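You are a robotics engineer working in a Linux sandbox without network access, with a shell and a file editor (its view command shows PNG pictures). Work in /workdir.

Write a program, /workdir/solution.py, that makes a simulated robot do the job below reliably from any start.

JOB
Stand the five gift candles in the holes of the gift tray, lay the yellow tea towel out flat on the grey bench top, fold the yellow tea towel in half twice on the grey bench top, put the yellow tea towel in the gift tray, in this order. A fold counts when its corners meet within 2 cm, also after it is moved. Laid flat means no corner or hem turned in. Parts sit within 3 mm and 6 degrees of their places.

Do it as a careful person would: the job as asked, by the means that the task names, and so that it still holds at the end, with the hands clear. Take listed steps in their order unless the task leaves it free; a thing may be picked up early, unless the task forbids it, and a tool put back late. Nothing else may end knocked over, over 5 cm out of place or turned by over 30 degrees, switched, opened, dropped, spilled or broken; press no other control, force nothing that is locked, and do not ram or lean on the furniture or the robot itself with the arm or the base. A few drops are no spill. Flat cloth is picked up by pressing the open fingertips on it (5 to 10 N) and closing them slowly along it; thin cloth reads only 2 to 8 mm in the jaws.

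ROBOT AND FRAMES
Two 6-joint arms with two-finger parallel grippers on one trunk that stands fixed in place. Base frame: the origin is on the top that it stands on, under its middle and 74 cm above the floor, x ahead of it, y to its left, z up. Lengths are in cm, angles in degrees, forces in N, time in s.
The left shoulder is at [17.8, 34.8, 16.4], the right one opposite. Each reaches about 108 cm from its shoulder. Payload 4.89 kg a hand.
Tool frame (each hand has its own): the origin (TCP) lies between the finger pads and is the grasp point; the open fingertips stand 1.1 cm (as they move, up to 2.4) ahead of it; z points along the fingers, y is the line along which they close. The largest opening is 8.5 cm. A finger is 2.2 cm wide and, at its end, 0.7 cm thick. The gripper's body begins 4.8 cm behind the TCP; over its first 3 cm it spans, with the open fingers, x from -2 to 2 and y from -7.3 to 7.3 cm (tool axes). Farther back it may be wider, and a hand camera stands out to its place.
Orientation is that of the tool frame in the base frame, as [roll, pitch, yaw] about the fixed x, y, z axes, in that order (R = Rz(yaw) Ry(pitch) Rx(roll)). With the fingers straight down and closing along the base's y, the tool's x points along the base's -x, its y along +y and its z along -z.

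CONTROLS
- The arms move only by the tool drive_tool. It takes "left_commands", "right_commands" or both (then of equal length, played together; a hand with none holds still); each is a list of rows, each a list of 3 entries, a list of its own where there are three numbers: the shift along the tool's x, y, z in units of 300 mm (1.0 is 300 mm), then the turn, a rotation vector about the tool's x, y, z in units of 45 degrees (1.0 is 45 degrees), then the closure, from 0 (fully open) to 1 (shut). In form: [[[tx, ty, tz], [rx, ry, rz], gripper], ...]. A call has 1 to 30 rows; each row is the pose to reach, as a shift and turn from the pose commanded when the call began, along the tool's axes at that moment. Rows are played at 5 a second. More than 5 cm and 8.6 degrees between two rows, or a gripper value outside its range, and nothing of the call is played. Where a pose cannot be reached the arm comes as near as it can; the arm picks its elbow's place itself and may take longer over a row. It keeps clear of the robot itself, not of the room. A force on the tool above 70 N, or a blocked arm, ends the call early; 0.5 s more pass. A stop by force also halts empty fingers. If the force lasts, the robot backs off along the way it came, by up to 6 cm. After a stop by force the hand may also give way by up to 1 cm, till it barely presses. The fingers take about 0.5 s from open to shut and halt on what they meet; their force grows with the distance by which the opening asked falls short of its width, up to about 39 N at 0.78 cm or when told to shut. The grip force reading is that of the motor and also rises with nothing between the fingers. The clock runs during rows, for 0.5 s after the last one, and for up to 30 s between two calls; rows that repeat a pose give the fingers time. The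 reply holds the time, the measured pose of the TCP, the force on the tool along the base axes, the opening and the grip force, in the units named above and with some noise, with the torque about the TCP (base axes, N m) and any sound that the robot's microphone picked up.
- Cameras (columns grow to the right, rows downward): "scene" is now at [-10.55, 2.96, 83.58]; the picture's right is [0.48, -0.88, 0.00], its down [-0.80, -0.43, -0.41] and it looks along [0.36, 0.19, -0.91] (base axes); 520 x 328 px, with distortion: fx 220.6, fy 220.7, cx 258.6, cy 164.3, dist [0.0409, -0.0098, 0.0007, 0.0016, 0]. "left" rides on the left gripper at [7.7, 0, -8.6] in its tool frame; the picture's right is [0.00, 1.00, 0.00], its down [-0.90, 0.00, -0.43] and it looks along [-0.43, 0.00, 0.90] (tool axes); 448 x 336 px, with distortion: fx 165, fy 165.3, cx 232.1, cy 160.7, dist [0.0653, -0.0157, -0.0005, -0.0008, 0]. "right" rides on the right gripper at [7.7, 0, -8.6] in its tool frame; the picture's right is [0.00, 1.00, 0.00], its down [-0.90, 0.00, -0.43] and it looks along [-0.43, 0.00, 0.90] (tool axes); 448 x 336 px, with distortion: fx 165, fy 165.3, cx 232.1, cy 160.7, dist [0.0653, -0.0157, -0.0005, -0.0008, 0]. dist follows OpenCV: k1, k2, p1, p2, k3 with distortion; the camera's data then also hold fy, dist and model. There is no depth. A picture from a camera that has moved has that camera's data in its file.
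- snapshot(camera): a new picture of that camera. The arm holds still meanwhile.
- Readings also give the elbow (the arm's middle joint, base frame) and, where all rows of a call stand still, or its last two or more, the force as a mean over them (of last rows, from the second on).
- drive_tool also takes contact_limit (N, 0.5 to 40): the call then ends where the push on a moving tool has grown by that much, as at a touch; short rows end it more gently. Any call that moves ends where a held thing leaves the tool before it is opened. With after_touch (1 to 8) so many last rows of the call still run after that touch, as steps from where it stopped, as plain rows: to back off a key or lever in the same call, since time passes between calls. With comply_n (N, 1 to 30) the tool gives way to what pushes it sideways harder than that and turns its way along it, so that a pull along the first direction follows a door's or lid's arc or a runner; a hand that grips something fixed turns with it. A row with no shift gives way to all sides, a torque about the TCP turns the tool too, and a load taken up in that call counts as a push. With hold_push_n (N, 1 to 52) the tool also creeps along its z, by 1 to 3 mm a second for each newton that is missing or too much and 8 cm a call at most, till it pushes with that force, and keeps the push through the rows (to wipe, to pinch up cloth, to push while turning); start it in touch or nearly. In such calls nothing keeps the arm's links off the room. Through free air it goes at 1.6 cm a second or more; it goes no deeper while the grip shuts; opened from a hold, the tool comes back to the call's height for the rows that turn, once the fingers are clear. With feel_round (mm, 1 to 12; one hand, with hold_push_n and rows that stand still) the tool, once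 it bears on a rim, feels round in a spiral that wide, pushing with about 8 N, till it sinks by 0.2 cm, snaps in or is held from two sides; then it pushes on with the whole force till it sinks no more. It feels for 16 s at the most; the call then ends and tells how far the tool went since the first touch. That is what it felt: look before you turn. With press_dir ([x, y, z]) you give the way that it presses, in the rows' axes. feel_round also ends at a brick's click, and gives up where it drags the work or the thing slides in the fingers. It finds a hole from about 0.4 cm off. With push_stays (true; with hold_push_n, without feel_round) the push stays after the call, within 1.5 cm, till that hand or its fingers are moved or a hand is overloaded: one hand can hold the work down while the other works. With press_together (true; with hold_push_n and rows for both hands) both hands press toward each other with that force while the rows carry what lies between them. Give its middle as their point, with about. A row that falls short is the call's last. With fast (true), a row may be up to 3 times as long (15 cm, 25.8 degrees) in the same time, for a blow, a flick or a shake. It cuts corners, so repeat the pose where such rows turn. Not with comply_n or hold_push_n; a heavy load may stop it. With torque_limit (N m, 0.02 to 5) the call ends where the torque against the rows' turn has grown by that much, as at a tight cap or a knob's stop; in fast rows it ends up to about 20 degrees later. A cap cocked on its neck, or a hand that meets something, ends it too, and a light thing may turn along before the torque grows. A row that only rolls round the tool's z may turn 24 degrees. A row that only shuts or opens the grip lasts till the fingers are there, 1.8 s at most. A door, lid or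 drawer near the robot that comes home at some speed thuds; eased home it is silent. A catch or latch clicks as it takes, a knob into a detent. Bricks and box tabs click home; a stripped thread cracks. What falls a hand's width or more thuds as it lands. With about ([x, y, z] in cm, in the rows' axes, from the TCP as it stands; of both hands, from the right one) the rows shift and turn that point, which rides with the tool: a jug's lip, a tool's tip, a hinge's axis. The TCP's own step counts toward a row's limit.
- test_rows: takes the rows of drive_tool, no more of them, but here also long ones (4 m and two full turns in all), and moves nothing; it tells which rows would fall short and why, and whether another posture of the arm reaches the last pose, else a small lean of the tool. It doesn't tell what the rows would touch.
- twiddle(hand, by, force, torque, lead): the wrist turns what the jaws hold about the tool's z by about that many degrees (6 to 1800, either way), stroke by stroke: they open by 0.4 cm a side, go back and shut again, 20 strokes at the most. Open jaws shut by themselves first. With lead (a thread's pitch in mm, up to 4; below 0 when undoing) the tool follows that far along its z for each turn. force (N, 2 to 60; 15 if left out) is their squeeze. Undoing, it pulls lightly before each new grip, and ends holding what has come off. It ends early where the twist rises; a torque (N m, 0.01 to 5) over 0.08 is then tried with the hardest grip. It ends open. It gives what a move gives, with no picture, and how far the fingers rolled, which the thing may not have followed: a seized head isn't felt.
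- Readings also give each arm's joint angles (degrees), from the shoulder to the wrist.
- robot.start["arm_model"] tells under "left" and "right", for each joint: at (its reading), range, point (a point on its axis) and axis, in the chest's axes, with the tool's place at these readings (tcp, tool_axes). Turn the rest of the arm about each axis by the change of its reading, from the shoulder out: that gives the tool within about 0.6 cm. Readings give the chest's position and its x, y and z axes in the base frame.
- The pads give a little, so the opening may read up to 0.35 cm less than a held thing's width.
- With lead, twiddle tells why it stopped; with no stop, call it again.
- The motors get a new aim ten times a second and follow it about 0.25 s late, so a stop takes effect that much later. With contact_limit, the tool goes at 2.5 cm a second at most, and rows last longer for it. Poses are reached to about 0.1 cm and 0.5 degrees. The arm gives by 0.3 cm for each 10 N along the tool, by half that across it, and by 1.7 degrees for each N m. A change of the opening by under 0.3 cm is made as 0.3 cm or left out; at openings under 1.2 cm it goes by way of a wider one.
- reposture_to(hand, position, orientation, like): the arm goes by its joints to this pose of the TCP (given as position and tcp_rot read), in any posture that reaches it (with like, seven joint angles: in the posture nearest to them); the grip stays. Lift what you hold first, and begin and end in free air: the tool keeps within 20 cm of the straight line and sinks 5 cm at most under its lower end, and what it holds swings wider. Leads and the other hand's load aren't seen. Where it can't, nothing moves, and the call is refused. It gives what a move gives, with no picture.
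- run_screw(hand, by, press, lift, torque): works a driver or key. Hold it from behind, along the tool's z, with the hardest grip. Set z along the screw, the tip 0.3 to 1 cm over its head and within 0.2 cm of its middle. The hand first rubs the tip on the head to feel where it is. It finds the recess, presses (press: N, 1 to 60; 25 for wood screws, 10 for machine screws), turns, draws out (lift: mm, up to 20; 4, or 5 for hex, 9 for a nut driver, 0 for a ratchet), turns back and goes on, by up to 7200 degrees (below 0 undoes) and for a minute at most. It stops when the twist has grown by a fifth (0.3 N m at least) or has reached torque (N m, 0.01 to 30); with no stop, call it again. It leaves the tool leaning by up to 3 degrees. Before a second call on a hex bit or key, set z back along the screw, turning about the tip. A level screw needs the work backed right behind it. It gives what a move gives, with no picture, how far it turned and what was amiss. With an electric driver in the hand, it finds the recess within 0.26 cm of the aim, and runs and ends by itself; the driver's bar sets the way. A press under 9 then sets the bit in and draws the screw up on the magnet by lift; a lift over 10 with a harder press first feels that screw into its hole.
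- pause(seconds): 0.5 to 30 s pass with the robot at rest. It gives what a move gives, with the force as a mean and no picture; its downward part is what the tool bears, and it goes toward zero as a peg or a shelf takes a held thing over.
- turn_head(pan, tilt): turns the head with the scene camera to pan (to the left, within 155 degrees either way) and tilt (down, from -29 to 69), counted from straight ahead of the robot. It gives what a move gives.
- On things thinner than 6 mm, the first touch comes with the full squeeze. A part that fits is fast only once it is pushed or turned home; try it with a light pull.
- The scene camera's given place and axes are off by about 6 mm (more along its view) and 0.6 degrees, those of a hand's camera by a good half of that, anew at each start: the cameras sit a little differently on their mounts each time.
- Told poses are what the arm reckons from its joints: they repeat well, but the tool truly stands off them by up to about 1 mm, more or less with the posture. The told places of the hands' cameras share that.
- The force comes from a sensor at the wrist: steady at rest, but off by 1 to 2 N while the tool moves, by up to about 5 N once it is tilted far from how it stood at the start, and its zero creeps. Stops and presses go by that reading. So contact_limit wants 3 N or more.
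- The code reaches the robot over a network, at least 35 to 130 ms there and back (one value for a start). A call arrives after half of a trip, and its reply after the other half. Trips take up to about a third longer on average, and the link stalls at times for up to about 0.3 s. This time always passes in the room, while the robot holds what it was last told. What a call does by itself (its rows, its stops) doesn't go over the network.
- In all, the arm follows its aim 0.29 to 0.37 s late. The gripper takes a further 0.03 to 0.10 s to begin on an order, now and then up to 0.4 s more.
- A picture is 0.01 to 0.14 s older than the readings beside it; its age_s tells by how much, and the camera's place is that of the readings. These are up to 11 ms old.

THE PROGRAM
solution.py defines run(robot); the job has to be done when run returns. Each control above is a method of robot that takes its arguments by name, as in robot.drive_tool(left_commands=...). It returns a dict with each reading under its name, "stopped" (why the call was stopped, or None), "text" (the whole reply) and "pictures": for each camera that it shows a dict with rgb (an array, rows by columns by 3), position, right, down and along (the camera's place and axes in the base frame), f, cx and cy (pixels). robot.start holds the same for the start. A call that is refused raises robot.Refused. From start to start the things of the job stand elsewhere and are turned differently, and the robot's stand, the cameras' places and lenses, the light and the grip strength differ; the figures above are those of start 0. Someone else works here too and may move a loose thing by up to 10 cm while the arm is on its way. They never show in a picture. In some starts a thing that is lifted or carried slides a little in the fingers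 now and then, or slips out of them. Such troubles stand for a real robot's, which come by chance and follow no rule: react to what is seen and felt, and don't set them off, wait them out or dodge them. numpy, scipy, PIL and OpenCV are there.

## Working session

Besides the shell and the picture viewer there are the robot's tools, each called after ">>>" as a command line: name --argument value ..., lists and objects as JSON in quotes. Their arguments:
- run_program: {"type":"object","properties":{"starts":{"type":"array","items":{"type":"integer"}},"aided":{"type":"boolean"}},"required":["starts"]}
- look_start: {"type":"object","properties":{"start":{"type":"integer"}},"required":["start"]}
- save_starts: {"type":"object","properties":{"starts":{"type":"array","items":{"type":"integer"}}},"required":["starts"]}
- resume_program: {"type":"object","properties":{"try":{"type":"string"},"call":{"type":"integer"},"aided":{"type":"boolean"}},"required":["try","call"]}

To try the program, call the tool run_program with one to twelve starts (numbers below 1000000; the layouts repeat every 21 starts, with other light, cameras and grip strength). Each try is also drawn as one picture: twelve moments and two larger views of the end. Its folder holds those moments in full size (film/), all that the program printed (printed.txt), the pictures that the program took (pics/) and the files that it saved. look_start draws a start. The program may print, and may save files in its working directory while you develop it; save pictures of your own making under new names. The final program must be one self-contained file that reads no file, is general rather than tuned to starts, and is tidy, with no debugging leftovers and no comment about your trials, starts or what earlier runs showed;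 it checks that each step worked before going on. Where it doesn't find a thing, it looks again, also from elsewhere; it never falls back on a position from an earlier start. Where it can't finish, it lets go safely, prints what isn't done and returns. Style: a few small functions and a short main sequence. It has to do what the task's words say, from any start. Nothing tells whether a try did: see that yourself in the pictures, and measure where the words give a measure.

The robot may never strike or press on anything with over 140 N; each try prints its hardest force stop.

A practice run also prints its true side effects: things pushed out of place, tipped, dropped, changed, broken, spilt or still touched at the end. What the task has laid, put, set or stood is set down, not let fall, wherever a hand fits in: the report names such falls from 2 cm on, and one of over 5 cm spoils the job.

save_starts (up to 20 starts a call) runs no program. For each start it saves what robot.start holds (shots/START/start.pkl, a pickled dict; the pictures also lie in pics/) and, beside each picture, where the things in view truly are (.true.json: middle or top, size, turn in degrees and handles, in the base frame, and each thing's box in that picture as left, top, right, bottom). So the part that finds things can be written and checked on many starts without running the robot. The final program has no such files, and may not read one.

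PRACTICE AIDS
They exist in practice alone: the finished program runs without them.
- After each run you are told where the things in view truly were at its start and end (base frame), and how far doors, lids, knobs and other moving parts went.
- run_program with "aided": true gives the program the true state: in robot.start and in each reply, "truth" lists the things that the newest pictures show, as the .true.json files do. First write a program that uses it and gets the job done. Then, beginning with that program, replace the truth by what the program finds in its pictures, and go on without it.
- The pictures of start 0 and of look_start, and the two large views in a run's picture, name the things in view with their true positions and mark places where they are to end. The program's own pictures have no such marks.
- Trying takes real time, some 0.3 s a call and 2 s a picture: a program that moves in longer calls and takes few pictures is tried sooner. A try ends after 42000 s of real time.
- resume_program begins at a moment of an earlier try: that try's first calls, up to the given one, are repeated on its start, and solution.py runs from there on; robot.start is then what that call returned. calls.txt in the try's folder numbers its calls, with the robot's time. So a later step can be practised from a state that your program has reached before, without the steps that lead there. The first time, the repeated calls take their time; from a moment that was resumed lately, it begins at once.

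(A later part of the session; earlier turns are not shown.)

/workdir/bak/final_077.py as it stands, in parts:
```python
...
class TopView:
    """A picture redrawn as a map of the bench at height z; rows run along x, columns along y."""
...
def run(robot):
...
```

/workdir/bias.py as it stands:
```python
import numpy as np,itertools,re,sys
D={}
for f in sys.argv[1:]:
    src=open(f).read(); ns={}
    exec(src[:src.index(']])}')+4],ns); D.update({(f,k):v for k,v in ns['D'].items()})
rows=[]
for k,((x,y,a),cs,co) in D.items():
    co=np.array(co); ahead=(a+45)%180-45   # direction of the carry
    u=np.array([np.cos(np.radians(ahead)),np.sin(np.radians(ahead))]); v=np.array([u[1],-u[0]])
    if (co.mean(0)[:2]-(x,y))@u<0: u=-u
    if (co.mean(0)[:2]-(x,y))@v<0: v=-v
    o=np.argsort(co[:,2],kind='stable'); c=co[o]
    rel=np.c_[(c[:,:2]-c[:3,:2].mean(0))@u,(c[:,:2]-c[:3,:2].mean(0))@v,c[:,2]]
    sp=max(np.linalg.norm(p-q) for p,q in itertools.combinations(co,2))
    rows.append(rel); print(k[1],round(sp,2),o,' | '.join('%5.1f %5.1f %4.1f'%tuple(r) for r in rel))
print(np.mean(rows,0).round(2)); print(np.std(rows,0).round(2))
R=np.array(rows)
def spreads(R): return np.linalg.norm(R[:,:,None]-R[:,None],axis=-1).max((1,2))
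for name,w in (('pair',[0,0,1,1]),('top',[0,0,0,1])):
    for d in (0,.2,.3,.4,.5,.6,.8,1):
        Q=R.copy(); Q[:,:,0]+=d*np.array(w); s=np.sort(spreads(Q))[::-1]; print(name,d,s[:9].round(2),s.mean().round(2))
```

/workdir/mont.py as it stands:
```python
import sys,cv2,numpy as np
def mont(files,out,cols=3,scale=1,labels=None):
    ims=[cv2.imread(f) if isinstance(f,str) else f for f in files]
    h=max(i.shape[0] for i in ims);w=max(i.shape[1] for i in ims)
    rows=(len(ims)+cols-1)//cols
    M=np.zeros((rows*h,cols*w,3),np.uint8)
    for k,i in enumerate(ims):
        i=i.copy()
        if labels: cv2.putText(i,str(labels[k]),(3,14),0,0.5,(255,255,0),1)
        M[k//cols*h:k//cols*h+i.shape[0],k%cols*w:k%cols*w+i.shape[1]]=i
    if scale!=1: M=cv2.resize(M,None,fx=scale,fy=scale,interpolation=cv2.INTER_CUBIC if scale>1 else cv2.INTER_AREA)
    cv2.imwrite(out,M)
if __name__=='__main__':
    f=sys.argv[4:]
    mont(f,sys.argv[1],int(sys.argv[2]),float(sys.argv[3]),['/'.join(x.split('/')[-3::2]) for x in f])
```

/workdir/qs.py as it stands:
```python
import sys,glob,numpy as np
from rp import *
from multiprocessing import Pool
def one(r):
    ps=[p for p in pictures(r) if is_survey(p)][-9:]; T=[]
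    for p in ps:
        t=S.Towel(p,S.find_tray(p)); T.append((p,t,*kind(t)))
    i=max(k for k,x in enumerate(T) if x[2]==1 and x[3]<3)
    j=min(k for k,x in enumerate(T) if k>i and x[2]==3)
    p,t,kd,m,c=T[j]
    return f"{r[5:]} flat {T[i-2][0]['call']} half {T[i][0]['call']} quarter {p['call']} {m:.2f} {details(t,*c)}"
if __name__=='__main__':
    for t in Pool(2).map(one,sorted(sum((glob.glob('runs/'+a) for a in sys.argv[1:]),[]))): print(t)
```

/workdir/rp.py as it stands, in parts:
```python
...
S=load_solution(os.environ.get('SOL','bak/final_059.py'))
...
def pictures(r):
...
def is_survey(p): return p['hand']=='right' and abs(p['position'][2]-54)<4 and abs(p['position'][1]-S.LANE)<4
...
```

```bash
cd /workdir; cat > m77.py <<'E'
import numpy as np,itertools
D={296:((30.8,19.2,-105),[(27.8,8.0),(33.8,6.4),(21.9,9.5),(39.9,4.8),(15.9,11.1)],[[17.7,17.7,0.6],[17.9,17.2,0.7],[17.9,17.5,0.8],[33.0,24.5,1.6]]),
297:((29.7,10.5,60),[(40.9,17.5),(30.0,23.6),(46.2,14.4),(35.5,20.6),(24.6,26.7)],[[13.7,6.8,0.7],[13.8,6.7,0.9],[14.4,7.3,1.2],[13.9,6.6,0.6]]),
298:((29.8,16.3,108),[(20.5,25.4),(38.2,31.1),(32.3,29.1),(26.4,27.3),(14.5,23.6)],[[21.2,2.3,0.8],[21.5,2.5,0.9],[21.2,2.8,1.1],[20.9,3.0,0.7]]),
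299:((33.6,17.2,-178),[(22.6,4.4),(22.1,16.7),(22.4,10.5),(21.6,29.1),(21.8,22.9)],[[45.2,5.5,1.2],[45.2,6.1,0.7],[45.0,5.4,0.6],[44.7,5.3,1.2]]),
300:((37.4,15.6,95),[(30.2,26.7),(42.6,27.6),(36.4,27.2),(48.7,28.3),(24.0,26.1)],[[26.3,3.4,0.8],[26.0,3.7,0.7],[25.8,4.1,0.6],[26.5,4.0,1.3]]),
301:((30.9,15.1,129),[(28.7,28.1),(33.5,31.9),(23.8,24.1),(18.9,20.3),(14.1,16.5)],[[27.9,-1.0,0.8],[28.5,-0.8,0.9],[28.2,-0.6,1.0],[27.6,-0.6,0.6]]),
302:((32.6,16.4,13),[(43.7,18.9),(45.2,12.9),(46.6,6.8),(42.4,25.0),(41.0,31.1)],[[40.6,5.6,1.0],[40.5,5.6,0.8],[40.3,6.0,0.6],[39.8,5.8,1.5]]),
303:((33.4,17.8,13),[(46.0,14.3),(44.7,20.4),(41.8,32.5),(43.2,26.4),(47.4,8.4)],[[41.1,6.8,0.8],[41.1,7.2,0.9],[40.4,6.7,1.0],[41.0,6.9,0.6]]),
304:((26.7,16.3,12),[(36.7,24.7),(38.0,18.7),(40.5,6.5),(39.2,12.6),(35.4,30.8)],[[33.4,4.9,0.6],[33.4,5.4,1.1],[33.4,5.4,1.3],[32.8,4.8,0.6]]),
305:((35.3,17.6,10),[(45.6,25.7),(47.7,13.4),(46.7,19.6),(44.5,31.8),(48.9,7.4)],[[41.9,6.1,1.0],[43.1,7.7,0.6],[43.3,7.1,0.8],[43.0,6.4,1.1]]),
306:((31.1,16.7,109),[(33.2,29.6),(27.4,27.6),(39.1,31.7),(21.4,25.6),(15.6,23.6)],[[23.3,2.3,0.6],[23.4,2.8,1.1],[23.2,2.4,0.9],[23.2,2.2,0.8]]),
307:((33.2,18.2,106.5),[(35.9,31.0),(24.0,27.6),(41.8,32.7),(29.9,29.2),(18.0,25.8)],[[24.1,4.8,0.6],[24.8,4.5,0.7],[25.0,4.9,1.0],[36.2,22.6,0.9]])}
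E
sed -n '/^for k,/,$p' m68.py >> m77.py; python3 m77.py; python3 bias.py m77.py | head -12; SOL=bak/final_077.py python3 qs.py '077_*' | cut -c1-200; for s in 296 307; do tail -60 runs/077_start$s/calls.txt | grep snapshot | tr '\n' ';'; echo; done
```

```text
296 candle off 0.15 spread 16.8
297 candle off 0.15 spread 1.05
298 candle off 0.11 spread 0.81
299 candle off 0.07 spread 1.07
300 candle off 0.19 spread 0.99
301 candle off 0.18 spread 0.97
302 candle off 0.12 spread 1.05
303 candle off 0.1 spread 0.87
304 candle off 0.06 spread 1.1
305 candle off 0.11 spread 2.04
306 candle off 0.1 spread 0.71
307 candle off 0.1 spread 21.53
296 16.8 [0 1 2 3]  -0.2   0.2  0.6 |   0.2  -0.1  0.7 |  -0.0  -0.1  0.8 | -10.7 -12.8  1.6
297 1.05 [3 0 1 2]   0.0  -0.1  0.6 |  -0.0   0.1  0.7 |   0.0   0.0  0.9 |  -0.8  -0.2  1.2
298 0.81 [3 0 1 2]  -0.5   0.2  0.7 |   0.3   0.1  0.8 |   0.2  -0.3  0.9 |  -0.2  -0.1  1.1
299 1.07 [2 1 0 3]  -0.1   0.3  0.6 |   0.1  -0.4  0.7 |   0.1   0.2  1.2 |  -0.4   0.4  1.2
300 0.99 [2 1 0 3]  -0.4   0.2  0.6 |   0.0   0.0  0.7 |   0.4  -0.2  0.8 |  -0.2  -0.5  1.3
301 0.97 [3 0 1 2]  -0.4   0.2  0.6 |   0.1   0.2  0.8 |   0.3  -0.4  0.9 |  -0.0  -0.3  1.0
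302 1.05 [2 1 0 3]  -0.1  -0.3  0.6 |   0.0   0.1  0.8 |   0.1   0.2  1.0 |  -0.6  -0.2  1.5
303 0.87 [3 0 1 2]  -0.1   0.0  0.6 |  -0.0   0.2  0.8 |   0.1  -0.2  0.9 |  -0.7   0.1  1.0
304 1.1 [0 3 1 2]   0.2   0.2  0.6 |  -0.4   0.1  0.6 |   0.3  -0.3  1.1 |   0.3  -0.3  1.3
305 2.04 [1 2 0 3]   0.5  -0.7  0.6 |   0.5  -0.0  0.8 |  -1.0   0.7  1.0 |   0.1   0.6  1.1
306 0.71 [0 3 2 1]   0.0  -0.1  0.6 |   0.1   0.1  0.8 |  -0.1  -0.0  0.9 |  -0.4  -0.3  1.1
307 21.53 [0 1 3 2]   4.4   5.7  0.6 |   4.9   5.2  0.7 |  -9.2 -10.9  0.9 |   4.5   4.9  1.0
077_start296 flat 431 half 459 quarter 496 0.68 (array([ 0.6,  0.7, -0.1,  0.7]), array([0.4, 0.6, 0.2, 0.3]), np.float64(0.56))
077_start297 flat 408 half 439 quarter 477 0.50 (array([ 0.5,  0.5, -0. ,  0.3]), array([0.3, 0.3, 0.3, 0.5]), np.float64(0.5))
077_start298 flat 280 half 309 quarter 348 0.55 (array([ 0.5,  0.5, -0.1,  0.6]), array([0.4, 0.4, 0.2, 0.2]), np.float64(0.48))
077_start299 flat 453 half 481 quarter 521 0.76 (array([0.5, 0.3, 0.2, 0.8]), array([0.6, 0.3, 0.3, 0.3]), np.float64(0.52))
077_start300 flat 283 half 311 quarter 348 0.57 (array([0.5, 0.5, 0. , 0.6]), array([0.5, 0.3, 0.3, 0.3]), np.float64(0.52))
077_start301 flat 277 half 305 quarter 342 0.73 (array([0.7, 0.5, 0.1, 0.7]), array([0.5, 0.5, 0.2, 0.4]), np.float64(0.51))
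077_start302 flat 330 half 358 quarter 395 0.59 (array([0.5, 0.5, 0.2, 0.2]), array([0.6, 0.4, 0.3, 0.3]), np.float64(0.5))
077_start303 flat 305 half 334 quarter 374 0.73 (array([ 0.5,  0.5, -0. ,  0.7]), array([0.3, 0.4, 0.2, 0.4]), np.float64(0.51))
077_start304 flat 330 half 358 quarter 395 0.60 (array([ 0.5,  0.5, -0.2,  0.6]), array([0.5, 0.4, 0.2, 0.2]), np.float64(0.48))
077_start305 flat 355 half 386 quarter 426 0.72 (array([0.7, 0.3, 0.6, 0.4]), array([0.7, 0.6, 0.3, 0.6]), np.float64(0.67))
077_start306 flat 397 half 428 quarter 468 0.55 (array([ 0.5,  0.5, -0. ,  0.5]), array([0.5, 0.6, 0.2, 0.3]), np.float64(0.49))
077_start307 flat 291 half 319 quarter 356 0.65 (array([0.5, 0.7, 0. , 0.6]), array([0.3, 0.6, 0.3, 0.3]), np.float64(0.56))
485 1257.6 s snapshot;486 1257.8 s snapshot;488 1264.1 s snapshot;489 1264.4 s snapshot;496 1282.9 s snapshot;499 1286.3 s snapshot;508 1308.5 s snapshot;522 1355.4 s snapshot;525 1358.7 s snapshot;534 1381.3 s snapshot;536 1383.0 s snapshot;538 1387.4 s snapshot;540 1391.5 s snapshot;
345 863.5 s snapshot;346 863.8 s snapshot;348 870.2 s snapshot;349 870.5 s snapshot;356 889.1 s snapshot;359 892.6 s snapshot;368 913.5 s snapshot;382 959.9 s snapshot;385 963.3 s snapshot;394 985.9 s snapshot;396 987.8 s snapshot;398 992.2 s snapshot;400 996.4 s snapshot;
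```

```bash
cd /workdir; cat > endv.py <<'E'
"""endv.py run...: the last towel pictures of each run -> v/a.png"""
import sys,glob,numpy as np
from rp import *
ims=[];ls=[]
for r in sorted(sum((glob.glob('runs/'+a) for a in sys.argv[1:]),[])):
    P=pictures(r); ps=[p for p in P if is_survey(p)]
    last=ps[-1]['call']
    for p in ps[-3:]:
        v=S.TopView(p,0.2); ims.append(cv2.resize(v.rgb[360:190:-1,380:190:-1,::-1].astype(np.uint8),None,fx=2,fy=2,interpolation=cv2.INTER_CUBIC)); ls.append(f"{r[-3:]}:{p['call']}")
    for p in [p for p in P if p['call']>last and p['hand']=='left'][:2]:
        v=S.TopView(p,1.2); ims.append(cv2.resize(v.rgb[305:135:-1,545:355:-1,::-1].astype(np.uint8),None,fx=2,fy=2,interpolation=cv2.INTER_CUBIC)); ls.append(f"{r[-3:]}:{p['call']}")
mont(ims,'v/a.png',5,1,ls)
E
SOL=bak/final_077.py python3 endv.py 077_start296 077_start305 077_start307
```

```text
(no output)
```

View /workdir/v/a.png

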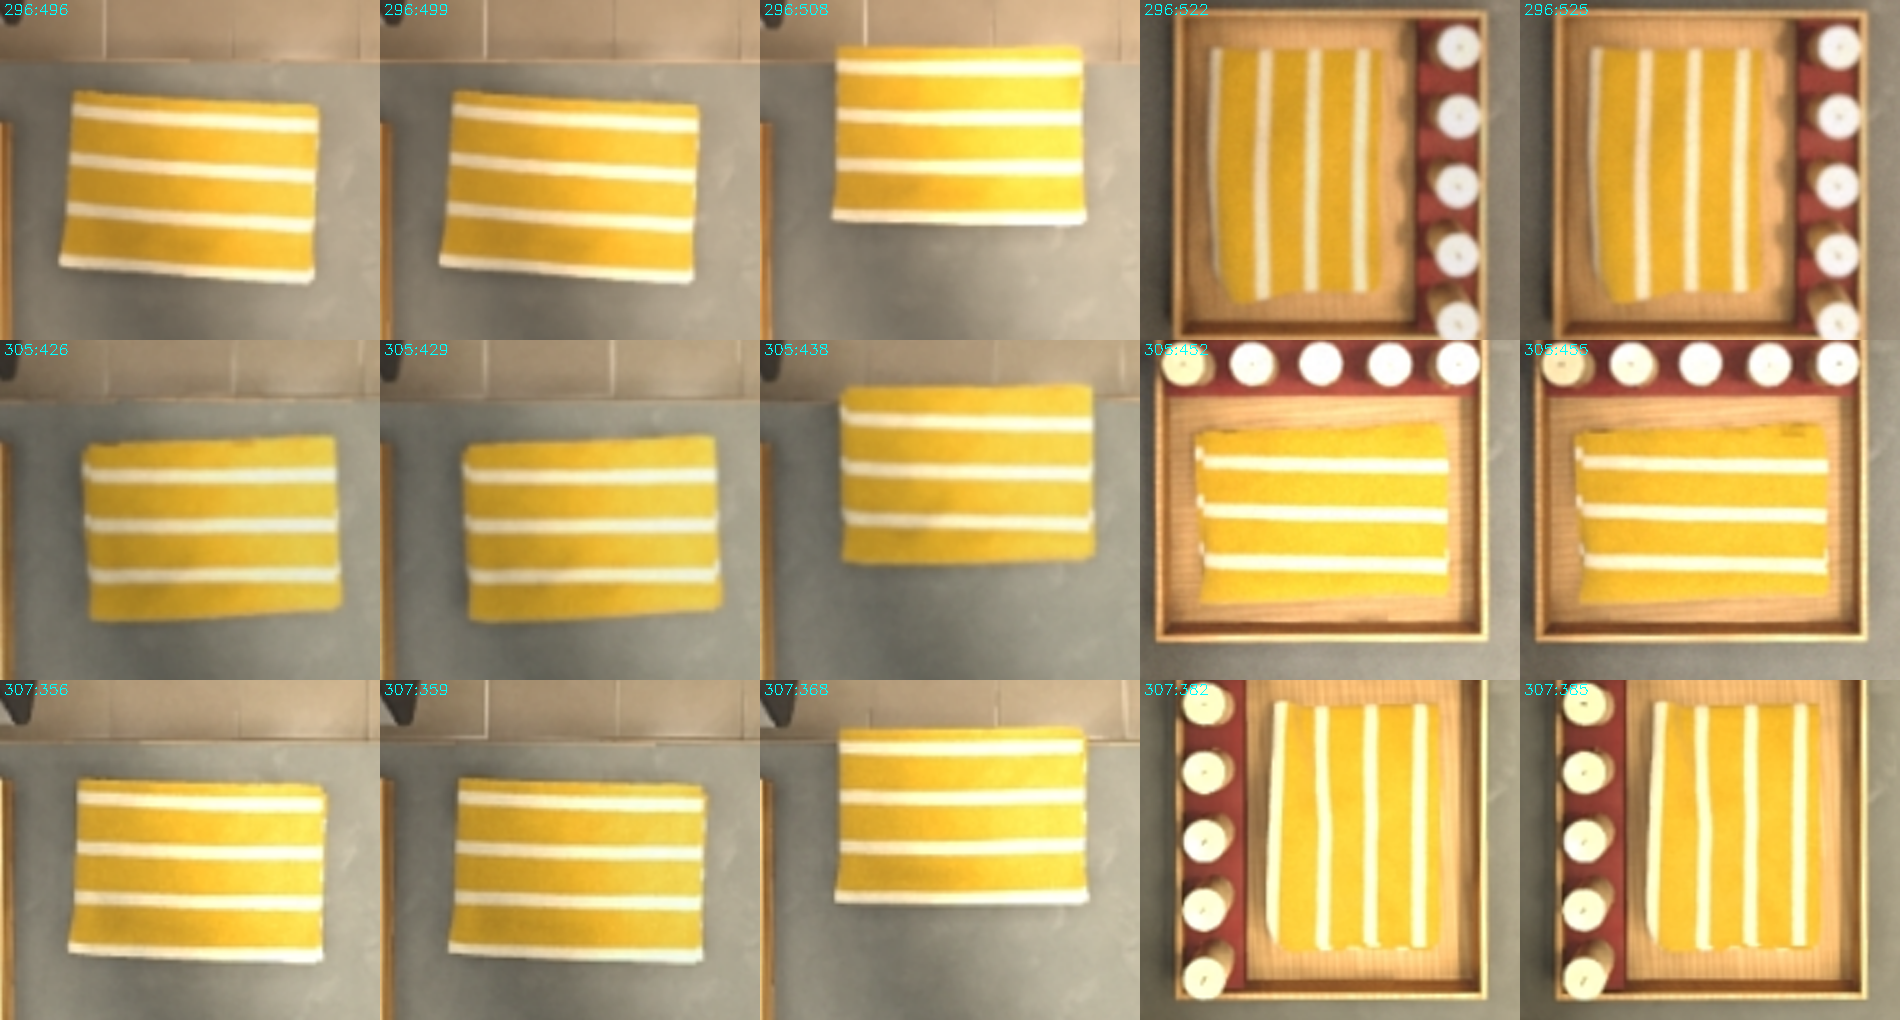

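```bash
cd /workdir; cat src/e_towel.py; cat src/y3.py; cat mkx.py
```

```text
# ---------------------------------------------------------------- seeing the towel

TOWEL_LENGTH, TOWEL_WIDTH = 49.3, 34.3
LANE = -15.7        # y of the middle of the strip of bench between the tray and the right arm
NEAR_LIMIT = 5.2    # x of the towel's near hem when it just clears the robot
OVERHANG = 2.5      # how far an edge stands out over the bench's front to be taken by its faces
HELD = 1.5          # how deep such an edge then lies in the jaws
CREEP = 0.4         # how far the top layer of the folded towel creeps back as it is bent in carrying
HEAP_AREA = 800     # a towel that covers less than this has no sides to go by


def local_mean(values, where, reach=1.5):
    total, weight = (cv2.GaussianBlur(np.float32(layer), (0, 0), reach * TopView.SCALE) for layer in (values * where, where))
    return (total + 1e-4 * total.sum() / (weight.sum() + 1e-9)) / (weight + 1e-4)


def cloth_in(view, allowed):
    """The largest patch of yellow and of the white stripes beside it."""
    red, green, blue = np.moveaxis(view.balanced(), -1, 0)
    glaring = (view.rgb[..., :2].min(-1) > 240) & (blue < 0.8 * green)
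    yellow = glaring | (blue < 0.72 * green - 0.01) & (green > 0.55 * red) & (green < 1.1 * red)
    yellow = ndimage.binary_opening(allowed & yellow, disc(1))
    away = ndimage.distance_transform_edt(~yellow) / view.SCALE
    on_bench = view.xy[..., 0] < BENCH_FRONT
    ground = allowed & on_bench & (away > 2.7) & (green > 0.35) & (abs(red - blue) < 0.3 * green)
    beside = allowed & (away < np.where(on_bench, 2.7, 0.5))
    bright = red > 0.55 * local_mean(red, ground) + 0.45 * local_mean(red, yellow)
    bright &= green > 0.92 * local_mean(green, yellow)      # red may be overexposed on the bench too
    unlike_bench = (red > 1.15 * local_mean(red, ground)) | (abs(blue / local_mean(blue, ground) - 1) > 0.13)
    cloth = cv2.morphologyEx(np.uint8(yellow | beside & bright & unlike_bench), cv2.MORPH_CLOSE, disc(view.SCALE))
    labels, count = ndimage.label(cloth)
    sizes = ndimage.sum(yellow, labels, range(1, count + 1))
    if count == 0 or sizes.max() < 5 * view.SCALE ** 2:
        raise Failed("the towel is not in view")
    return ndimage.binary_fill_holes(labels == 1 + sizes.argmax())


class Towel:
    """The towel's outline in one picture, or the part of it that lies around a place."""

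    def __init__(self, picture, tray, around=None):
        self.view = view = TopView(picture, 0.2)
        allowed = ~view.covered_by(tray.box(half=TRAY_HALF + 0.9))
        allowed &= (view.xy[..., 0] < BENCH_FRONT + 12) & (view.xy[..., 1] > LANE - 27)
        if around is not None:
            allowed &= norm(view.xy - around, axis=-1) < 9
        self.mask = cloth_in(view, allowed)
        self.area, self.middle = self.mask.sum() / view.SCALE ** 2, view.xy[self.mask].mean(0)
        cells = cv2.findContours(np.uint8(self.mask), cv2.RETR_EXTERNAL, cv2.CHAIN_APPROX_NONE)[0][0][:, 0]
        self.outline = view.xy[cells[:, 1], cells[:, 0]]
        self.yellowness = np.log(view.balanced()) @ [0, 1, -1]
        slope = np.tensordot([1, 1j], np.gradient(self.yellowness), 1)
        self.grain = -slope ** 2 * (ndimage.distance_transform_edt(self.mask) > view.SCALE)
        stripes = np.angle(self.grain.sum(), deg=True) / 2
        self.lengthwise, self.skew = abs(stripes) < 45, wrap(stripes, 90)
        self.nearly_flat = self.lengthwise and self.area > 0.75 * TOWEL_LENGTH * TOWEL_WIDTH
        self.far, self.near = (np.array([self.corner(self.skew + a), self.corner(self.skew - a)]) for a in (45, 135))

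    def tip(self, toward):
        """The point of the outline that lies farthest toward a bearing."""
        return self.outline[np.argmax(self.outline @ heading(toward))]

    def corner(self, toward):
        """The square corner that points toward a bearing."""
        near = self.outline[norm(self.outline - self.tip(toward), axis=1) < 3.5]
        return sum(np.quantile(near @ heading(a), 0.85) * heading(a) for a in (toward - 45, toward + 45))

    def misfit(self, length, width):
        """How far the outline is from a whole rectangle of this length along x and this width."""
        sides = [*(norm(self.far - self.near, axis=1) - length),
                 *(norm(np.diff([self.far, self.near], axis=1), axis=2)[:, 0] - width)]
        blunt = [norm(self.outline - corner, axis=1).min() for corner in (*self.far, *self.near)]
        log("misfit", np.array(sides), np.array(blunt), round((self.area - length * width) / (length + width), 2))  # dbg
        return np.abs([*sides, *blunt, (self.area - length * width) / (length + width)]).max()

    def covers(self, xy):
        return sample(self.mask, self.view.cells(xy)[None, None]).item() > 0.5

    def edge_from(self, tip, sense):
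        """Points of the outline 1 cm apart, going round from a tip; sense 1 is clockwise."""
        points = np.roll(self.outline[::-sense], -norm(self.outline[::-sense] - tip, axis=1).argmin(), axis=0)[::3]
        way = np.r_[0, np.cumsum(norm(np.diff(points, axis=0), axis=1))]
        return np.transpose([np.interp(range(40), way, values) for values in points.T])

    def stripes_at(self, xy):
        """The bearing of the stripes around a place, and how nearly parallel they are there."""
        grain = self.grain[norm(self.view.xy - xy, axis=-1) < 8]
        return np.angle(grain.sum(), deg=True) / 2, abs(grain.sum()) / (abs(grain).sum() + 1e-9)

    def hems_from(self, tip):
        """The two edges that leave a tip, each with its worth as a hem to hang the towel from.

        At one of the towel's own corners they run straight along and across the stripes, with a white stripe
        just inside the first. Hung from a whole short hem the towel falls open; hung from a long one, a short one does.
        """
        stripes, parallel = self.stripes_at(tip)
        edges = np.array([self.edge_from(tip, sense) for sense in (1, -1)])
        legs = bearing((edges[:, [5, 10]] - edges[:, [1, 4]]).T) + (0, 90)
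        errors = np.r_[wrap(legs - legs[0, 0] + wrap(legs[0, 0] - stripes, 90)).ravel(), 80 * (1 - parallel)]
        first_along = abs(wrap(legs[0, 0] - stripes, 180)) < 45
        long, short = edges if first_along else edges[::-1]
        bands = long[2:9] + np.multiply.outer([[1.4], [3.4]], unit(short[6] - short[1]))
        white, yellow = sample(self.yellowness, self.view.cells(bands)).mean(1)
        likely = (1 if white < 0.6 * yellow else 0.5) / (1 + np.mean(errors ** 2) / 50)
        return [(2 * likely, up_to_bend(long)[:25]), (likely * (3 if len(up_to_bend(short)) > 28 else 1), up_to_bend(short))]

    def hems(self):
        """Edges to hang the towel from, with their worth. A side that is turned in opens when it hangs from the other."""
        if self.nearly_flat:
            return [(1, self.edge_from(corner, sense)[:25]) for corner, sense in zip(self.far, (-1, 1))]
        tips = np.unique([self.tip(toward) for toward in range(0, 360, 15)], axis=0)
        return [hem for tip in tips for hem in self.hems_from(tip)]


def up_to_bend(edge):
    bends = abs(wrap(bearing((edge[8:] - edge[5:-3]).T) - bearing((edge[5:-3] - edge[:-8]).T)))
    return edge[:6 + np.argmax(np.r_[bends[:29], 90] > 50)]


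def survey_towel(rig, tray):
    """The towel as seen from above; a tray that has strayed is first put back."""
    for _ in range(2):
        park(rig, "left")
        picture = look_at(rig, "right", (32, LANE), 54)
        seen = find_tray(picture)
        if seen.is_at(tray):
            break
        slide_tray(rig, tray)
    towel = Towel(picture, seen); show_towel(rig, towel, "survey", *towel.far, *towel.near)  # dbg
    return Towel(picture, seen)


# ---------------------------------------------------------------- sliding the towel

def skimming(pose, opening, gap):
    """The pose raised or lowered so that its lowest fingertip is `gap` above the bench."""
    return at_height(pose, gap + abs(tool_axes(pose)[2]) @ [1.1, opening / 2 + 0.7, finger_reach(opening)])


def press_on(rig, poses):
    """Sets the fingertips down on what lies under them."""
    rig.move({hand: skimming(pose, rig.opening[hand], 1.6) for hand, pose in poses.items()}, step=2)
    for _ in range(4):
        before = {hand: rig.pose(hand) for hand in poses}
        rig.move(before, least=8, hold_push_n=7)
        if all(pose[2] - rig.pose(hand)[2] < 0.2 for hand, pose in before.items()):
            return


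def slide(rig, places, pivot, *steps):
    """Moves the cloth under the fingertips; a step is (where the pivot goes, how far the cloth is turned by then)."""
    stops = np.array([[*pivot, 0]] + [[*xy, turn] for xy, turn in steps])
    stops = np.concatenate([np.linspace(a, b, 2 + int(abs(b - a)[2] / 15)) for a, b in zip(stops, stops[1:])])
    paths = {}
    for hand, place in places.items():
        arm = place - pivot
        paths[hand] = np.array([pose_at(xy + norm(arm) * heading(bearing(arm) + turn), 2, turn - stops[-1, 2] / 2)
                                for *xy, turn in stops])
        paths[hand][:, 3] = max(rig.stance(hand, pose, [0])[3] for pose in paths[hand])
    rig.move({hand: rig.stance(hand, at_height(path[0], 11)) for hand, path in paths.items()}, 5.5)
    press_on(rig, {hand: path[0] for hand, path in paths.items()})
    rig.move({hand: path[1:] + rig.pose(hand) - path[0] for hand, path in paths.items()}, step=0.6, hold_push_n=8)
    rig.move({hand: [shifted(rig.pose(hand), UP), rig.stance(hand, shifted(rig.pose(hand), 6 * UP))] for hand in paths},
             6.5, least=4)


def clear_tray(rig, tray):
    """Slides the towel away if it lies against the tray or over it."""
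    for _ in range(3):
        towel = survey_towel(rig, tray)
        nearest = towel.outline[tray.distance(towel.outline).argmin()]
        if tray.distance(nearest) > 1.6:
            return
        cloth = towel.view.xy[ndimage.binary_erosion(towel.mask, disc(8)) & (tray.distance(towel.view.xy) > 6)]
        place = min(cloth, key=lambda xy: norm(xy - nearest), default=towel.middle)
        slide(rig, {"right": place}, place, (place + 9 * unit((42, LANE - 15) - place), 0))


def pull_in(rig, tray):
    """Slides the towel toward the robot until it no longer hangs over the bench's front."""
    for _ in range(3):
        towel = survey_towel(rig, tray)
        hem, room = towel.near.mean(0), towel.tip(180)[0] - NEAR_LIMIT
        if towel.tip(0)[0] < BENCH_FRONT + 0.3 or room < 0.6:
            return towel
        if towel.area > HEAP_AREA and towel.lengthwise and towel.covers(hem + (7, 0)):
            place, shift = hem + (7, 0), (-room, LANE - TOWEL_WIDTH / 2 - towel.near[1, 1])
        else:
            place, shift = towel.middle, (-min(room, 7), LANE - towel.middle[1])
        slide(rig, {"right": place}, place, (place + shift, 0))
    return survey_towel(rig, tray)


def push_out(rig, tray):
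    """Slides the towel until its far edge stands out over the bench's front; gives the far corners.

    The way is measured while the edge lies on the bench: once it stands out it may droop, and seem to fall short.
    """
    for _ in range(3):
        left, right = pull_in(rig, tray).far
        goal = (BENCH_FRONT + OVERHANG, np.clip(left[1], -2, 1.5))
        places = {"left": np.minimum(left - (8, 3), (BENCH_FRONT, -1.5)), "right": right - (8, -3)}
        slide(rig, places, left, (goal, 90 - bearing(left - right)))
        far = survey_towel(rig, tray).far
        if abs(far[:, 0] - goal[0] + 0.4).max() < 1.3 and abs(far[0, 1] + 1.5) < 4.5:
            return far
    raise Failed("the towel does not slide to the bench's edge")


def turn_folded(rig, towel):
    """Gives the once folded towel a quarter turn."""
    slide(rig, {"left": towel.middle + (-8, 11), "right": towel.middle + (8, -11)}, towel.middle,
          ((38, -19), -20), ((38, -19), -50), ((BENCH_FRONT - TOWEL_WIDTH / 2 - 1.5, -13), -90 - towel.skew))


# ---------------------------------------------------------------- holding the towel

def hem_pose(rig, hand, xy, z, pitch, ahead=0.0, opening=0.0):
    """The pose with the wrist tipped toward `ahead` by about `pitch`, and the lower fingertip at xy and z."""
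    for more in (0, 8, -8, 16, -16, 24, -24, 32, -32, 40):
        pose = pose_at(xy, z, ahead - 90 * SIDE[hand], (pitch + more) * heading(ahead))
        _, across, along = tool_axes(pose).T
        pose = shifted(pose, -SIDE[hand] * opening / 2 * across - finger_reach(opening) * along)
        if rig.margin(hand, pose) > 0.3:
            return pose
    raise Failed(f"the {hand} hand can't hold the towel at {np.round(xy)}")


def fingertips(rig):
    return np.array([rig.pose(hand)[:3] + finger_reach(0) * tool_axes(rig.pose(hand))[:, 2] for hand in HANDS])


def span_of(rig):
    return norm(np.subtract(*fingertips(rig)))


def carry(rig, paths, step, **options):
    rig.move(paths, step=step, **options)
    if not all(map(rig.holds, paths)):
        raise Failed("the towel is not in the fingers")
    if step < 1.6 and len(paths) > 1: rig.picture("right"); log_towel(rig, "carry"); log_depth(rig)  # dbg


def carry_edge(rig, origin, steps, ahead=0.0, span=None, step=1.5, **options):
    """Moves both hands side by side, facing `ahead`; a step is (way ahead from the origin, height, pitch)."""
    aside = (span or span_of(rig)) / 2 * heading(ahead + 90)
    carry(rig, {hand: [hem_pose(rig, hand, origin + way * heading(ahead) + SIDE[hand] * aside, z, pitch, ahead)
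                       for way, z, pitch in steps] for hand in HANDS}, step, **options)


def slip_out(rig, ahead, *shifts):
    """Lifts the upper fingers and draws the lower ones away; a shift is (way ahead, way up)."""
    tips = dict(zip(HANDS, fingertips(rig)))
    pitch = {hand: rig.pose(hand)[3:5] @ heading(ahead) for hand in HANDS}
    for way, up in ((0, 0), *shifts):
        rig.move({hand: hem_pose(rig, hand, tip[:2] + way * heading(ahead), tip[2] + up, pitch[hand], ahead, 3)
                  for hand, tip in tips.items()}, 3, step=1.2, least=4)
        rig.picture("right"); log_towel(rig, "slip_out")  # dbg


def grip_corners(rig, ys):
    """Lifts the overhang at these two y with the lower fingers and closes on it. Lets go unless both hands hold it flat."""
    def poses(*places, opening=7):
        return {hand: [hem_pose(rig, hand, (BENCH_FRONT + out, y), z, 58, 0, opening) for out, z in places]
                for hand, y in zip(HANDS, ys)}

    way_in = (2, 9), (5.5, 2), (5.5, -3.3)
    rig.move(poses(*way_in), 7, settle=2)
    rig.move(poses((1.5, -3.3), (1.1, -2), (1.4, -0.4), (1.3, 0.5)), step=0.6)
    rig.picture("right"); log_towel(rig, "low")  # dbg
    rig.move(poses((1.1, 0.7), (0.7, 1.5), opening=1.4), 1.4, least=7)
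    rig.move(poses((0.6, 1.5), opening=0), 0, least=4, settle=1)
    rig.picture("right"); log_towel(rig, "shut")  # dbg
    log("widths", [rig.width(hand) for hand in HANDS])  # dbg
    if all(rig.holds(hand) and rig.width(hand) < 0.95 for hand in HANDS):
        return True
    rig.move(poses((0.9, 1.6), (5.5, 2), (2, 9)), 7, step=1.2, least=6)
    return False


def take_far_edge(rig, tray, inset=2.6):
    """Takes the far corners by their faces."""
    for _ in range(3):
        if grip_corners(rig, push_out(rig, tray)[:, 1] + (-inset, inset)):
            return
    raise Failed("the fingers don't get hold of the towel's corners")


# ---------------------------------------------------------------- spreading the towel

def pinches(rig, hand, tray, towel, edge, yaw):
    """The poses and strokes along an edge that leave room for one finger on the cloth and one beside it."""
    found = []
    for place, onward in zip(edge[1:11], edge[6:]):
        outward = bearing(onward - place) + 90
        outward += 180 * towel.covers((place + onward) / 2 + 1.5 * heading(outward))
        inner, outer = place - 3.6 * heading(outward), place + heading(outward)
        if towel.covers(inner) and inner[0] < BENCH_FRONT - 1 and min(map(tray.distance, (inner, outer))) > 1.5:
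            turned = yaw + wrap(outward + 90 - yaw, 180)
            for lean in (0, 15, -15, 30, -30, 42, -42):
                pose = pose_at((inner + outer) / 2, 2.5, turned, lean * heading(turned))
                if min(rig.margin(hand, pose), rig.margin(hand, at_height(pose, 11))) > 0.3:
                    found.append((pose, inner - outer))
                    break
    return found


def making_way(rig, left, right):
    """The left hand's pose, tipped outward if the right hand works between it and the robot."""
    if left[0] - right[0] < left[1] - right[1]:
        return left
    return max((pose_at(left, left[2], left[5], 30 * heading(way)) for way in (0, 30, 60, 90)),
               key=lambda pose: min(rig.margin("left", pose), 1))


def choose_hem(rig, tray, towel):
    """The pinches on the most promising edge, for both hands if they have room, and the hand at its corner."""
    rim = towel.edge_from(towel.tip(-20), -1)[:32]
    for worth, edge in sorted(towel.hems() + [(0.3, rim)], key=lambda hem: -hem[0] * RANDOM.uniform(0.8, 1.2)):
        for at_corner in sorted(HANDS, key=lambda hand: SIDE[hand] * (edge[-1] - edge[0])[1]):
            ends = dict(zip(HANDS, (edge, edge[::-1])[::SIDE[at_corner]]))
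            turn = wrap(bearing(ends["left"][0] - ends["right"][0]) - 90)
            plan = {hand: pinches(rig, hand, tray, towel, ends[hand], turn - SIDE[hand] * 90) for hand in HANDS}
            if not all(plan.values()) or abs(turn) > 120:
                continue
            left, right = (plan[hand][0][0] for hand in HANDS)
            if rig.apart(making_way(rig, left, right), right) > 16:
                log("hem", round(worth, 2), len(edge), at_corner, round(turn)); HEM[:] = worth, edge  # dbg
                return plan, at_corner
    return {"right": pinches(rig, "right", tray, towel, rim, 90)}, "right"


def pinch_edge(rig, hand, places):
    """Holds the cloth down with one finger and scoops its edge up with the other."""
    for pose, stroke in places[:5:2]:
        rig.move({hand: at_height(pose, 11)}, norm(stroke))
        press_on(rig, {hand: pose})
        rig.move({hand: shifted(rig.pose(hand), stroke / 2)}, 0, least=14, settle=2, hold_push_n=7)
        log("pinch", hand, rig.pose(hand), "->", rig.width(hand))  # dbg
        rig.move({hand: shifted(rig.pose(hand), 0.6 * UP)})
        if rig.holds(hand):
            return
    raise Failed(f"the {hand} hand can't get hold of the towel's edge")


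def stretch(rig):
    """Lifts the towel clear of the bench and draws it taut between the hands; gives their distance."""
    carry_edge(rig, (40, LANE), [(0, 51, 0)], span=span_of(rig) - 1, step=2.5)
    carry_edge(rig, (40, LANE), [(0, 51, 0)], span=58, step=0.5, contact_limit=3.5)
    log("span", round(span_of(rig), 1))  # dbg
    return span_of(rig) - 1


def drag_on(rig, span, side=0):
    """Lowers the towel in front of the bench and draws it on over the edge, which strokes it open."""
    steps = (62, 51, 0), (62, 20, 0), (48, 14, 0), (32, 8, 0), (25, 7, 0), (21, 1.5, 0)
    span = span if span < TOWEL_WIDTH else 24
    carry_edge(rig, (0, LANE + side * max(30 - span, 0) / 3), steps, span=span, step=2.5)
    slip_out(rig, 0, (-2.5, 0), (1, 2), (1, 8))


def set_down(rig):
    """Lays whatever cloth the hands still hold on the bench and lets go of it."""
    holding = list(filter(rig.holds, HANDS))
    places = {hand: (LANE + 9 * SIDE[hand] * (len(holding) - 1)) for hand in holding}
    try:
        for hand in set(HANDS) - set(holding):
            rig.grip([hand], FULL_OPENING)
            park(rig, hand)
        if holding:
            rig.move({hand: [rig.stance(hand, pose_at((x, y), z, -90 * SIDE[hand])) for x, z in ((48, 45), (27, 3.5))]
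                      for hand, y in places.items()}, step=2.5)
            rig.grip(holding, 6)
            park(rig, *holding)
    except Failed:
        let_go(rig, *HANDS)


def smooth_corners(rig, towel):
    """Strokes outward over the far corners, which opens one that is turned up."""
    paths = {hand: [skimming(pose_at(corner - back * heading(45 * SIDE[hand]), 0, -45 * SIDE[hand]), 0, gap)
                    for back, gap in ((7, 8), (7, 0.9), (3, 0.55), (0.5, 0.45), (0.5, 0.1), (0.5, 8))]
             for hand, corner in zip(HANDS, towel.far)}
    rig.move({hand: path[0] for hand, path in paths.items()}, 0)
    rig.move(paths, step=0.8)


def spread_once(rig, tray, towel):
    """Hangs the towel from its best edge and lays it down again."""
    lacking = TOWEL_WIDTH - norm(np.subtract(*towel.far))
    log("spread", round(towel.area), "lengthwise" if towel.lengthwise else "crosswise", round(lacking, 1))  # dbg
    if towel.nearly_flat and -1.5 < lacking < RANDOM.uniform(1, 3):
        take_far_edge(rig, tray, inset=1.8 + max(lacking, 0))
        carry_edge(rig, (BENCH_FRONT, fingertips(rig)[:, 1].mean()), [(1.5, 6, 40), (7, 38, 0)], step=2.5)
        return drag_on(rig, span_of(rig))
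    plan, at_corner = choose_hem(rig, tray, towel)
    show_towel(rig, towel, "pinch", *[places[0][0][:2] for places in plan.values() if places])  # dbg
    park(rig, "right")
    if "left" not in plan:
        pinch_edge(rig, "right", plan["right"])
        return set_down(rig)
    pinch_edge(rig, "left", plan["left"])
    rig.move({"left": making_way(rig, rig.pose("left"), plan["right"][0][0])})
    pinch_edge(rig, "right", plan["right"])
    drag_on(rig, stretch(rig), SIDE[at_corner])


def spread_towel(rig, tray):
    for within in np.linspace(0.7, 1.6, 20).clip(1):
        try:
            towel = pull_in(rig, tray)
            if towel.lengthwise and towel.area > 1500 and tray.distance(towel.far[0]) > 1.5:
                smooth_corners(rig, towel)
                towel = survey_towel(rig, tray)
            if towel.misfit(TOWEL_LENGTH, TOWEL_WIDTH) < within:
                return towel
            spread_once(rig, tray, towel)
        except Failed as trouble:
            print("Spreading the towel anew:", trouble)
            log("TROUBLE", trouble)  # dbg
            set_down(rig)
    raise Failed("the towel does not lie flat")


def corner_lift(rig, tray, towel):
    """About how high the far left corner stands: seen from beyond and low down, a raised corner looks blunt."""
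    travel(rig, {"left": pose_at(towel.far[0] + 11 * heading(45), 4, 45, 60 * heading(45))})
    outline = Towel(rig.picture("left"), tray, towel.far[0]).outline
    log_towel(rig, "lift")  # dbg
    park(rig, "left")
    along, tip, across = (max(outline @ heading(towel.skew + turn)) for turn in (0, 45, 90))
    log("LIFT", round((along + across) / np.sqrt(2) - tip, 2))  # dbg
    return (along + across) / np.sqrt(2) - tip


# ---------------------------------------------------------------- folding the towel

def lower_hem(rig, tray, near):
    """The middle of the hem that lies under the held one, and the bearing square to it."""
    left, right = (Towel(rig.picture(hand), tray, near + (0, SIDE[hand] * span_of(rig) / 2)).corner(45 * SIDE[hand])
                   for hand in HANDS)
    log("under", left, right)  # dbg
    return (left + right) / 2, bearing(left - right) - 90


def fold(rig, tray, length, width, within, beyond=0.0):
    """Takes up the far edge, draws the other on over the bench's front, and lays the first back on it, or `beyond` it."""
    take_far_edge(rig, tray)
    free = length - HELD
    hem = np.array([BENCH_FRONT, fingertips(rig)[:, 1].mean()])
    carry_edge(rig, hem, [(1.5, 6, 40), (4.5, free - 12, 0), (5.5, free + 1, 0), (5.5, free - 6, 0)], step=2)
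    for way in np.arange(0, 9, 2.5) + 2 * np.sqrt(free):
        carry_edge(rig, (BENCH_FRONT, hem[1]), [(-way, free - 4, 0)], step=1.2)
        hem, ahead = lower_hem(rig, tray, np.array([BENCH_FRONT - 5, hem[1]]))
        if hem[0] < BENCH_FRONT - 2:
            break
    low = free - length / 2 - 3
    # On this slope the upper half hangs straight down, so it doesn't pull the crease away from the middle.
    slope = [(1.8 + beyond - HELD - z, z, pitch) for z, pitch in ((low, 10), (10, 15), (4, 45))]
    carry_edge(rig, hem, [(-length / 2 - 2, low + 1, 10), *slope[:2]], ahead, step=1.2)
    hem, ahead = lower_hem(rig, tray, hem)
    carry_edge(rig, hem, [slope[2], (0.3 + beyond - HELD, 1.4, 50)], ahead, step=0.8)
    slip_out(rig, ahead, (4, 0), (4, 7))
    towel = survey_towel(rig, tray)
    log_fold(rig)  # dbg
    if towel.misfit((length + beyond) / 2, width) > within:
        raise Failed("the towel's corners don't meet")
    return towel


def put_in_tray(rig, tray):
    """Carries the folded towel by its open edge and lays it on the tray's floor, clear of the candles."""
    take_far_edge(rig, tray)
    length = TOWEL_WIDTH / 2 - HELD
    ahead = wrap(tray.yaw + 45, 180) - 45
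    landing = tray.points([*FLOOR_MIDDLE, 0])[:2] - 10 * heading(ahead)
    carry_edge(rig, fingertips(rig).mean(0)[:2], [(0, 6, 40), (-8, length + 8, 30)], step=2)
    carry_edge(rig, (42, 3), [(0, length + 8, 30)], ahead / 2)
    touch_down = (2, length + 8, 45), (1, length + 2.2, 45), (0, length + 1.7, 45), (0.7, length, 45)
    lay_taut = (6.7, length - 3.7, 38), (length - 2.7, 6.5, 30), (length + 0.3, 2.4, 26)
    carry_edge(rig, landing, touch_down + lay_taut, ahead)
    slip_out(rig, ahead, (2, 1.3), (2.5, 9))


def cloth_on_tray(rig):
    """The tray, and the points of the towel's yellow stripes on it, counted from the middle of its floor."""
    park(rig, *HANDS)
    tray, picture = locate_tray(rig)
    view = TopView(picture, 1.2)
    yellow = ndimage.binary_opening(redness(view.rgb) < -0.4, disc(1)) & (tray.distance(view.xy) < 1)
    dump("tray_survey", view.rgb[360:40:-1, 640:290:-1]); log_fold(rig)  # dbg
    return tray, tray.local(view.xy[yellow]) - FLOOR_MIDDLE


def check_packed(rig, within):
    cloth = cloth_on_tray(rig)[1]
    if not len(cloth) or (abs(cloth) > FLOOR_HALF + 0.8).any():
        raise Failed("the towel is not on the tray's floor")
    excess = np.sort(cv2.minAreaRect(np.float32(cloth))[1]) - (TOWEL_WIDTH / 2, TOWEL_LENGTH / 2)
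    log("excess", excess, cloth.min(0), cloth.max(0))  # dbg
    if excess.max() > within or excess.min() < -2.5:
        raise Failed("the towel has lost its fold")


def lift_out(rig):
    """Pinches the towel up if it lies in the tray, and lays it on the bench."""
    tray, cloth = cloth_on_tray(rig)
    inner = cloth[(abs(cloth) < FLOOR_HALF - 7).all(1)]
    if len(inner) > 10 * TopView.SCALE ** 2:
        pose = rig.stance("left", pose_at(tray.points([*(FLOOR_MIDDLE + inner.mean(0)), 0]), 3, wrap(tray.yaw + 45, 180) - 45))
        pinch_edge(rig, "left", [(pose, 6 * heading(pose[5] + 90))] * 5)
        rig.move({"left": rig.stance("left", at_height(pose, 52))}, step=2.5)
        set_down(rig)


def pack_towel(rig, tray):
    for attempt, within in enumerate((0.85, 0.95, 1.2, 1.5)):
        try:
            if attempt:
                lift_out(rig)
            towel = spread_towel(rig, tray)
            if attempt < 2 and corner_lift(rig, tray, towel) > 0.6:     # it would end on top, and gape
                spread_once(rig, tray, towel)
                spread_towel(rig, tray)
                corner_lift(rig, tray, survey_towel(rig, tray))  # dbg
            log("STAGE flat", rig.robot.n)  # dbg
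            turn_folded(rig, fold(rig, tray, TOWEL_LENGTH, TOWEL_WIDTH, within + 0.75))
            fold(rig, tray, TOWEL_WIDTH, TOWEL_LENGTH / 2, within, CREEP)
            put_in_tray(rig, tray)
            return check_packed(rig, within + 0.25)
        except Failed as trouble:
            print("Starting over with the towel:", trouble)
            log("TROUBLE", trouble)  # dbg
            set_down(rig)
    raise Failed("the folded towel is not in the tray")
def trial(rig, tray):
    log('tray', tray.middle, tray.yaw)
    put_in_tray(rig, tray); check_packed(rig, 1.1)
"""Builds a resume experiment: mkx.py module run ; the module defines trial(rig, tray)."""
import sys,os
r=f'runs/{sys.argv[2]}'
if os.path.exists(r+'/log.txt'): mt=[l for l in open(r+'/log.txt') if l.startswith('mount')][0][6:].strip()
else:
    import rp; rp.pictures(r); mt=str({h:m.round(3).tolist() for h,m in rp.MOUNT.items()})
open('src/x7.py','w').write(f'''def run(robot):
    rig = make_rig(robot)
    rig.mount = {{h: np.array(m) for h, m in {mt}.items()}}; log('mount', {mt})
    try:
        trial(rig, find_tray(look_at(rig, "right", (32, LANE), 54)))
    except Failed as e:
        log('FAILED', e); log(rig.state['text']); rig.picture('right'); log_towel(rig, 'end')
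''')
os.system(f'./mk.sh a_core dbg b_vision c_tray d_candle d_handle d_room e_towel f_main {sys.argv[1]} x7')
```

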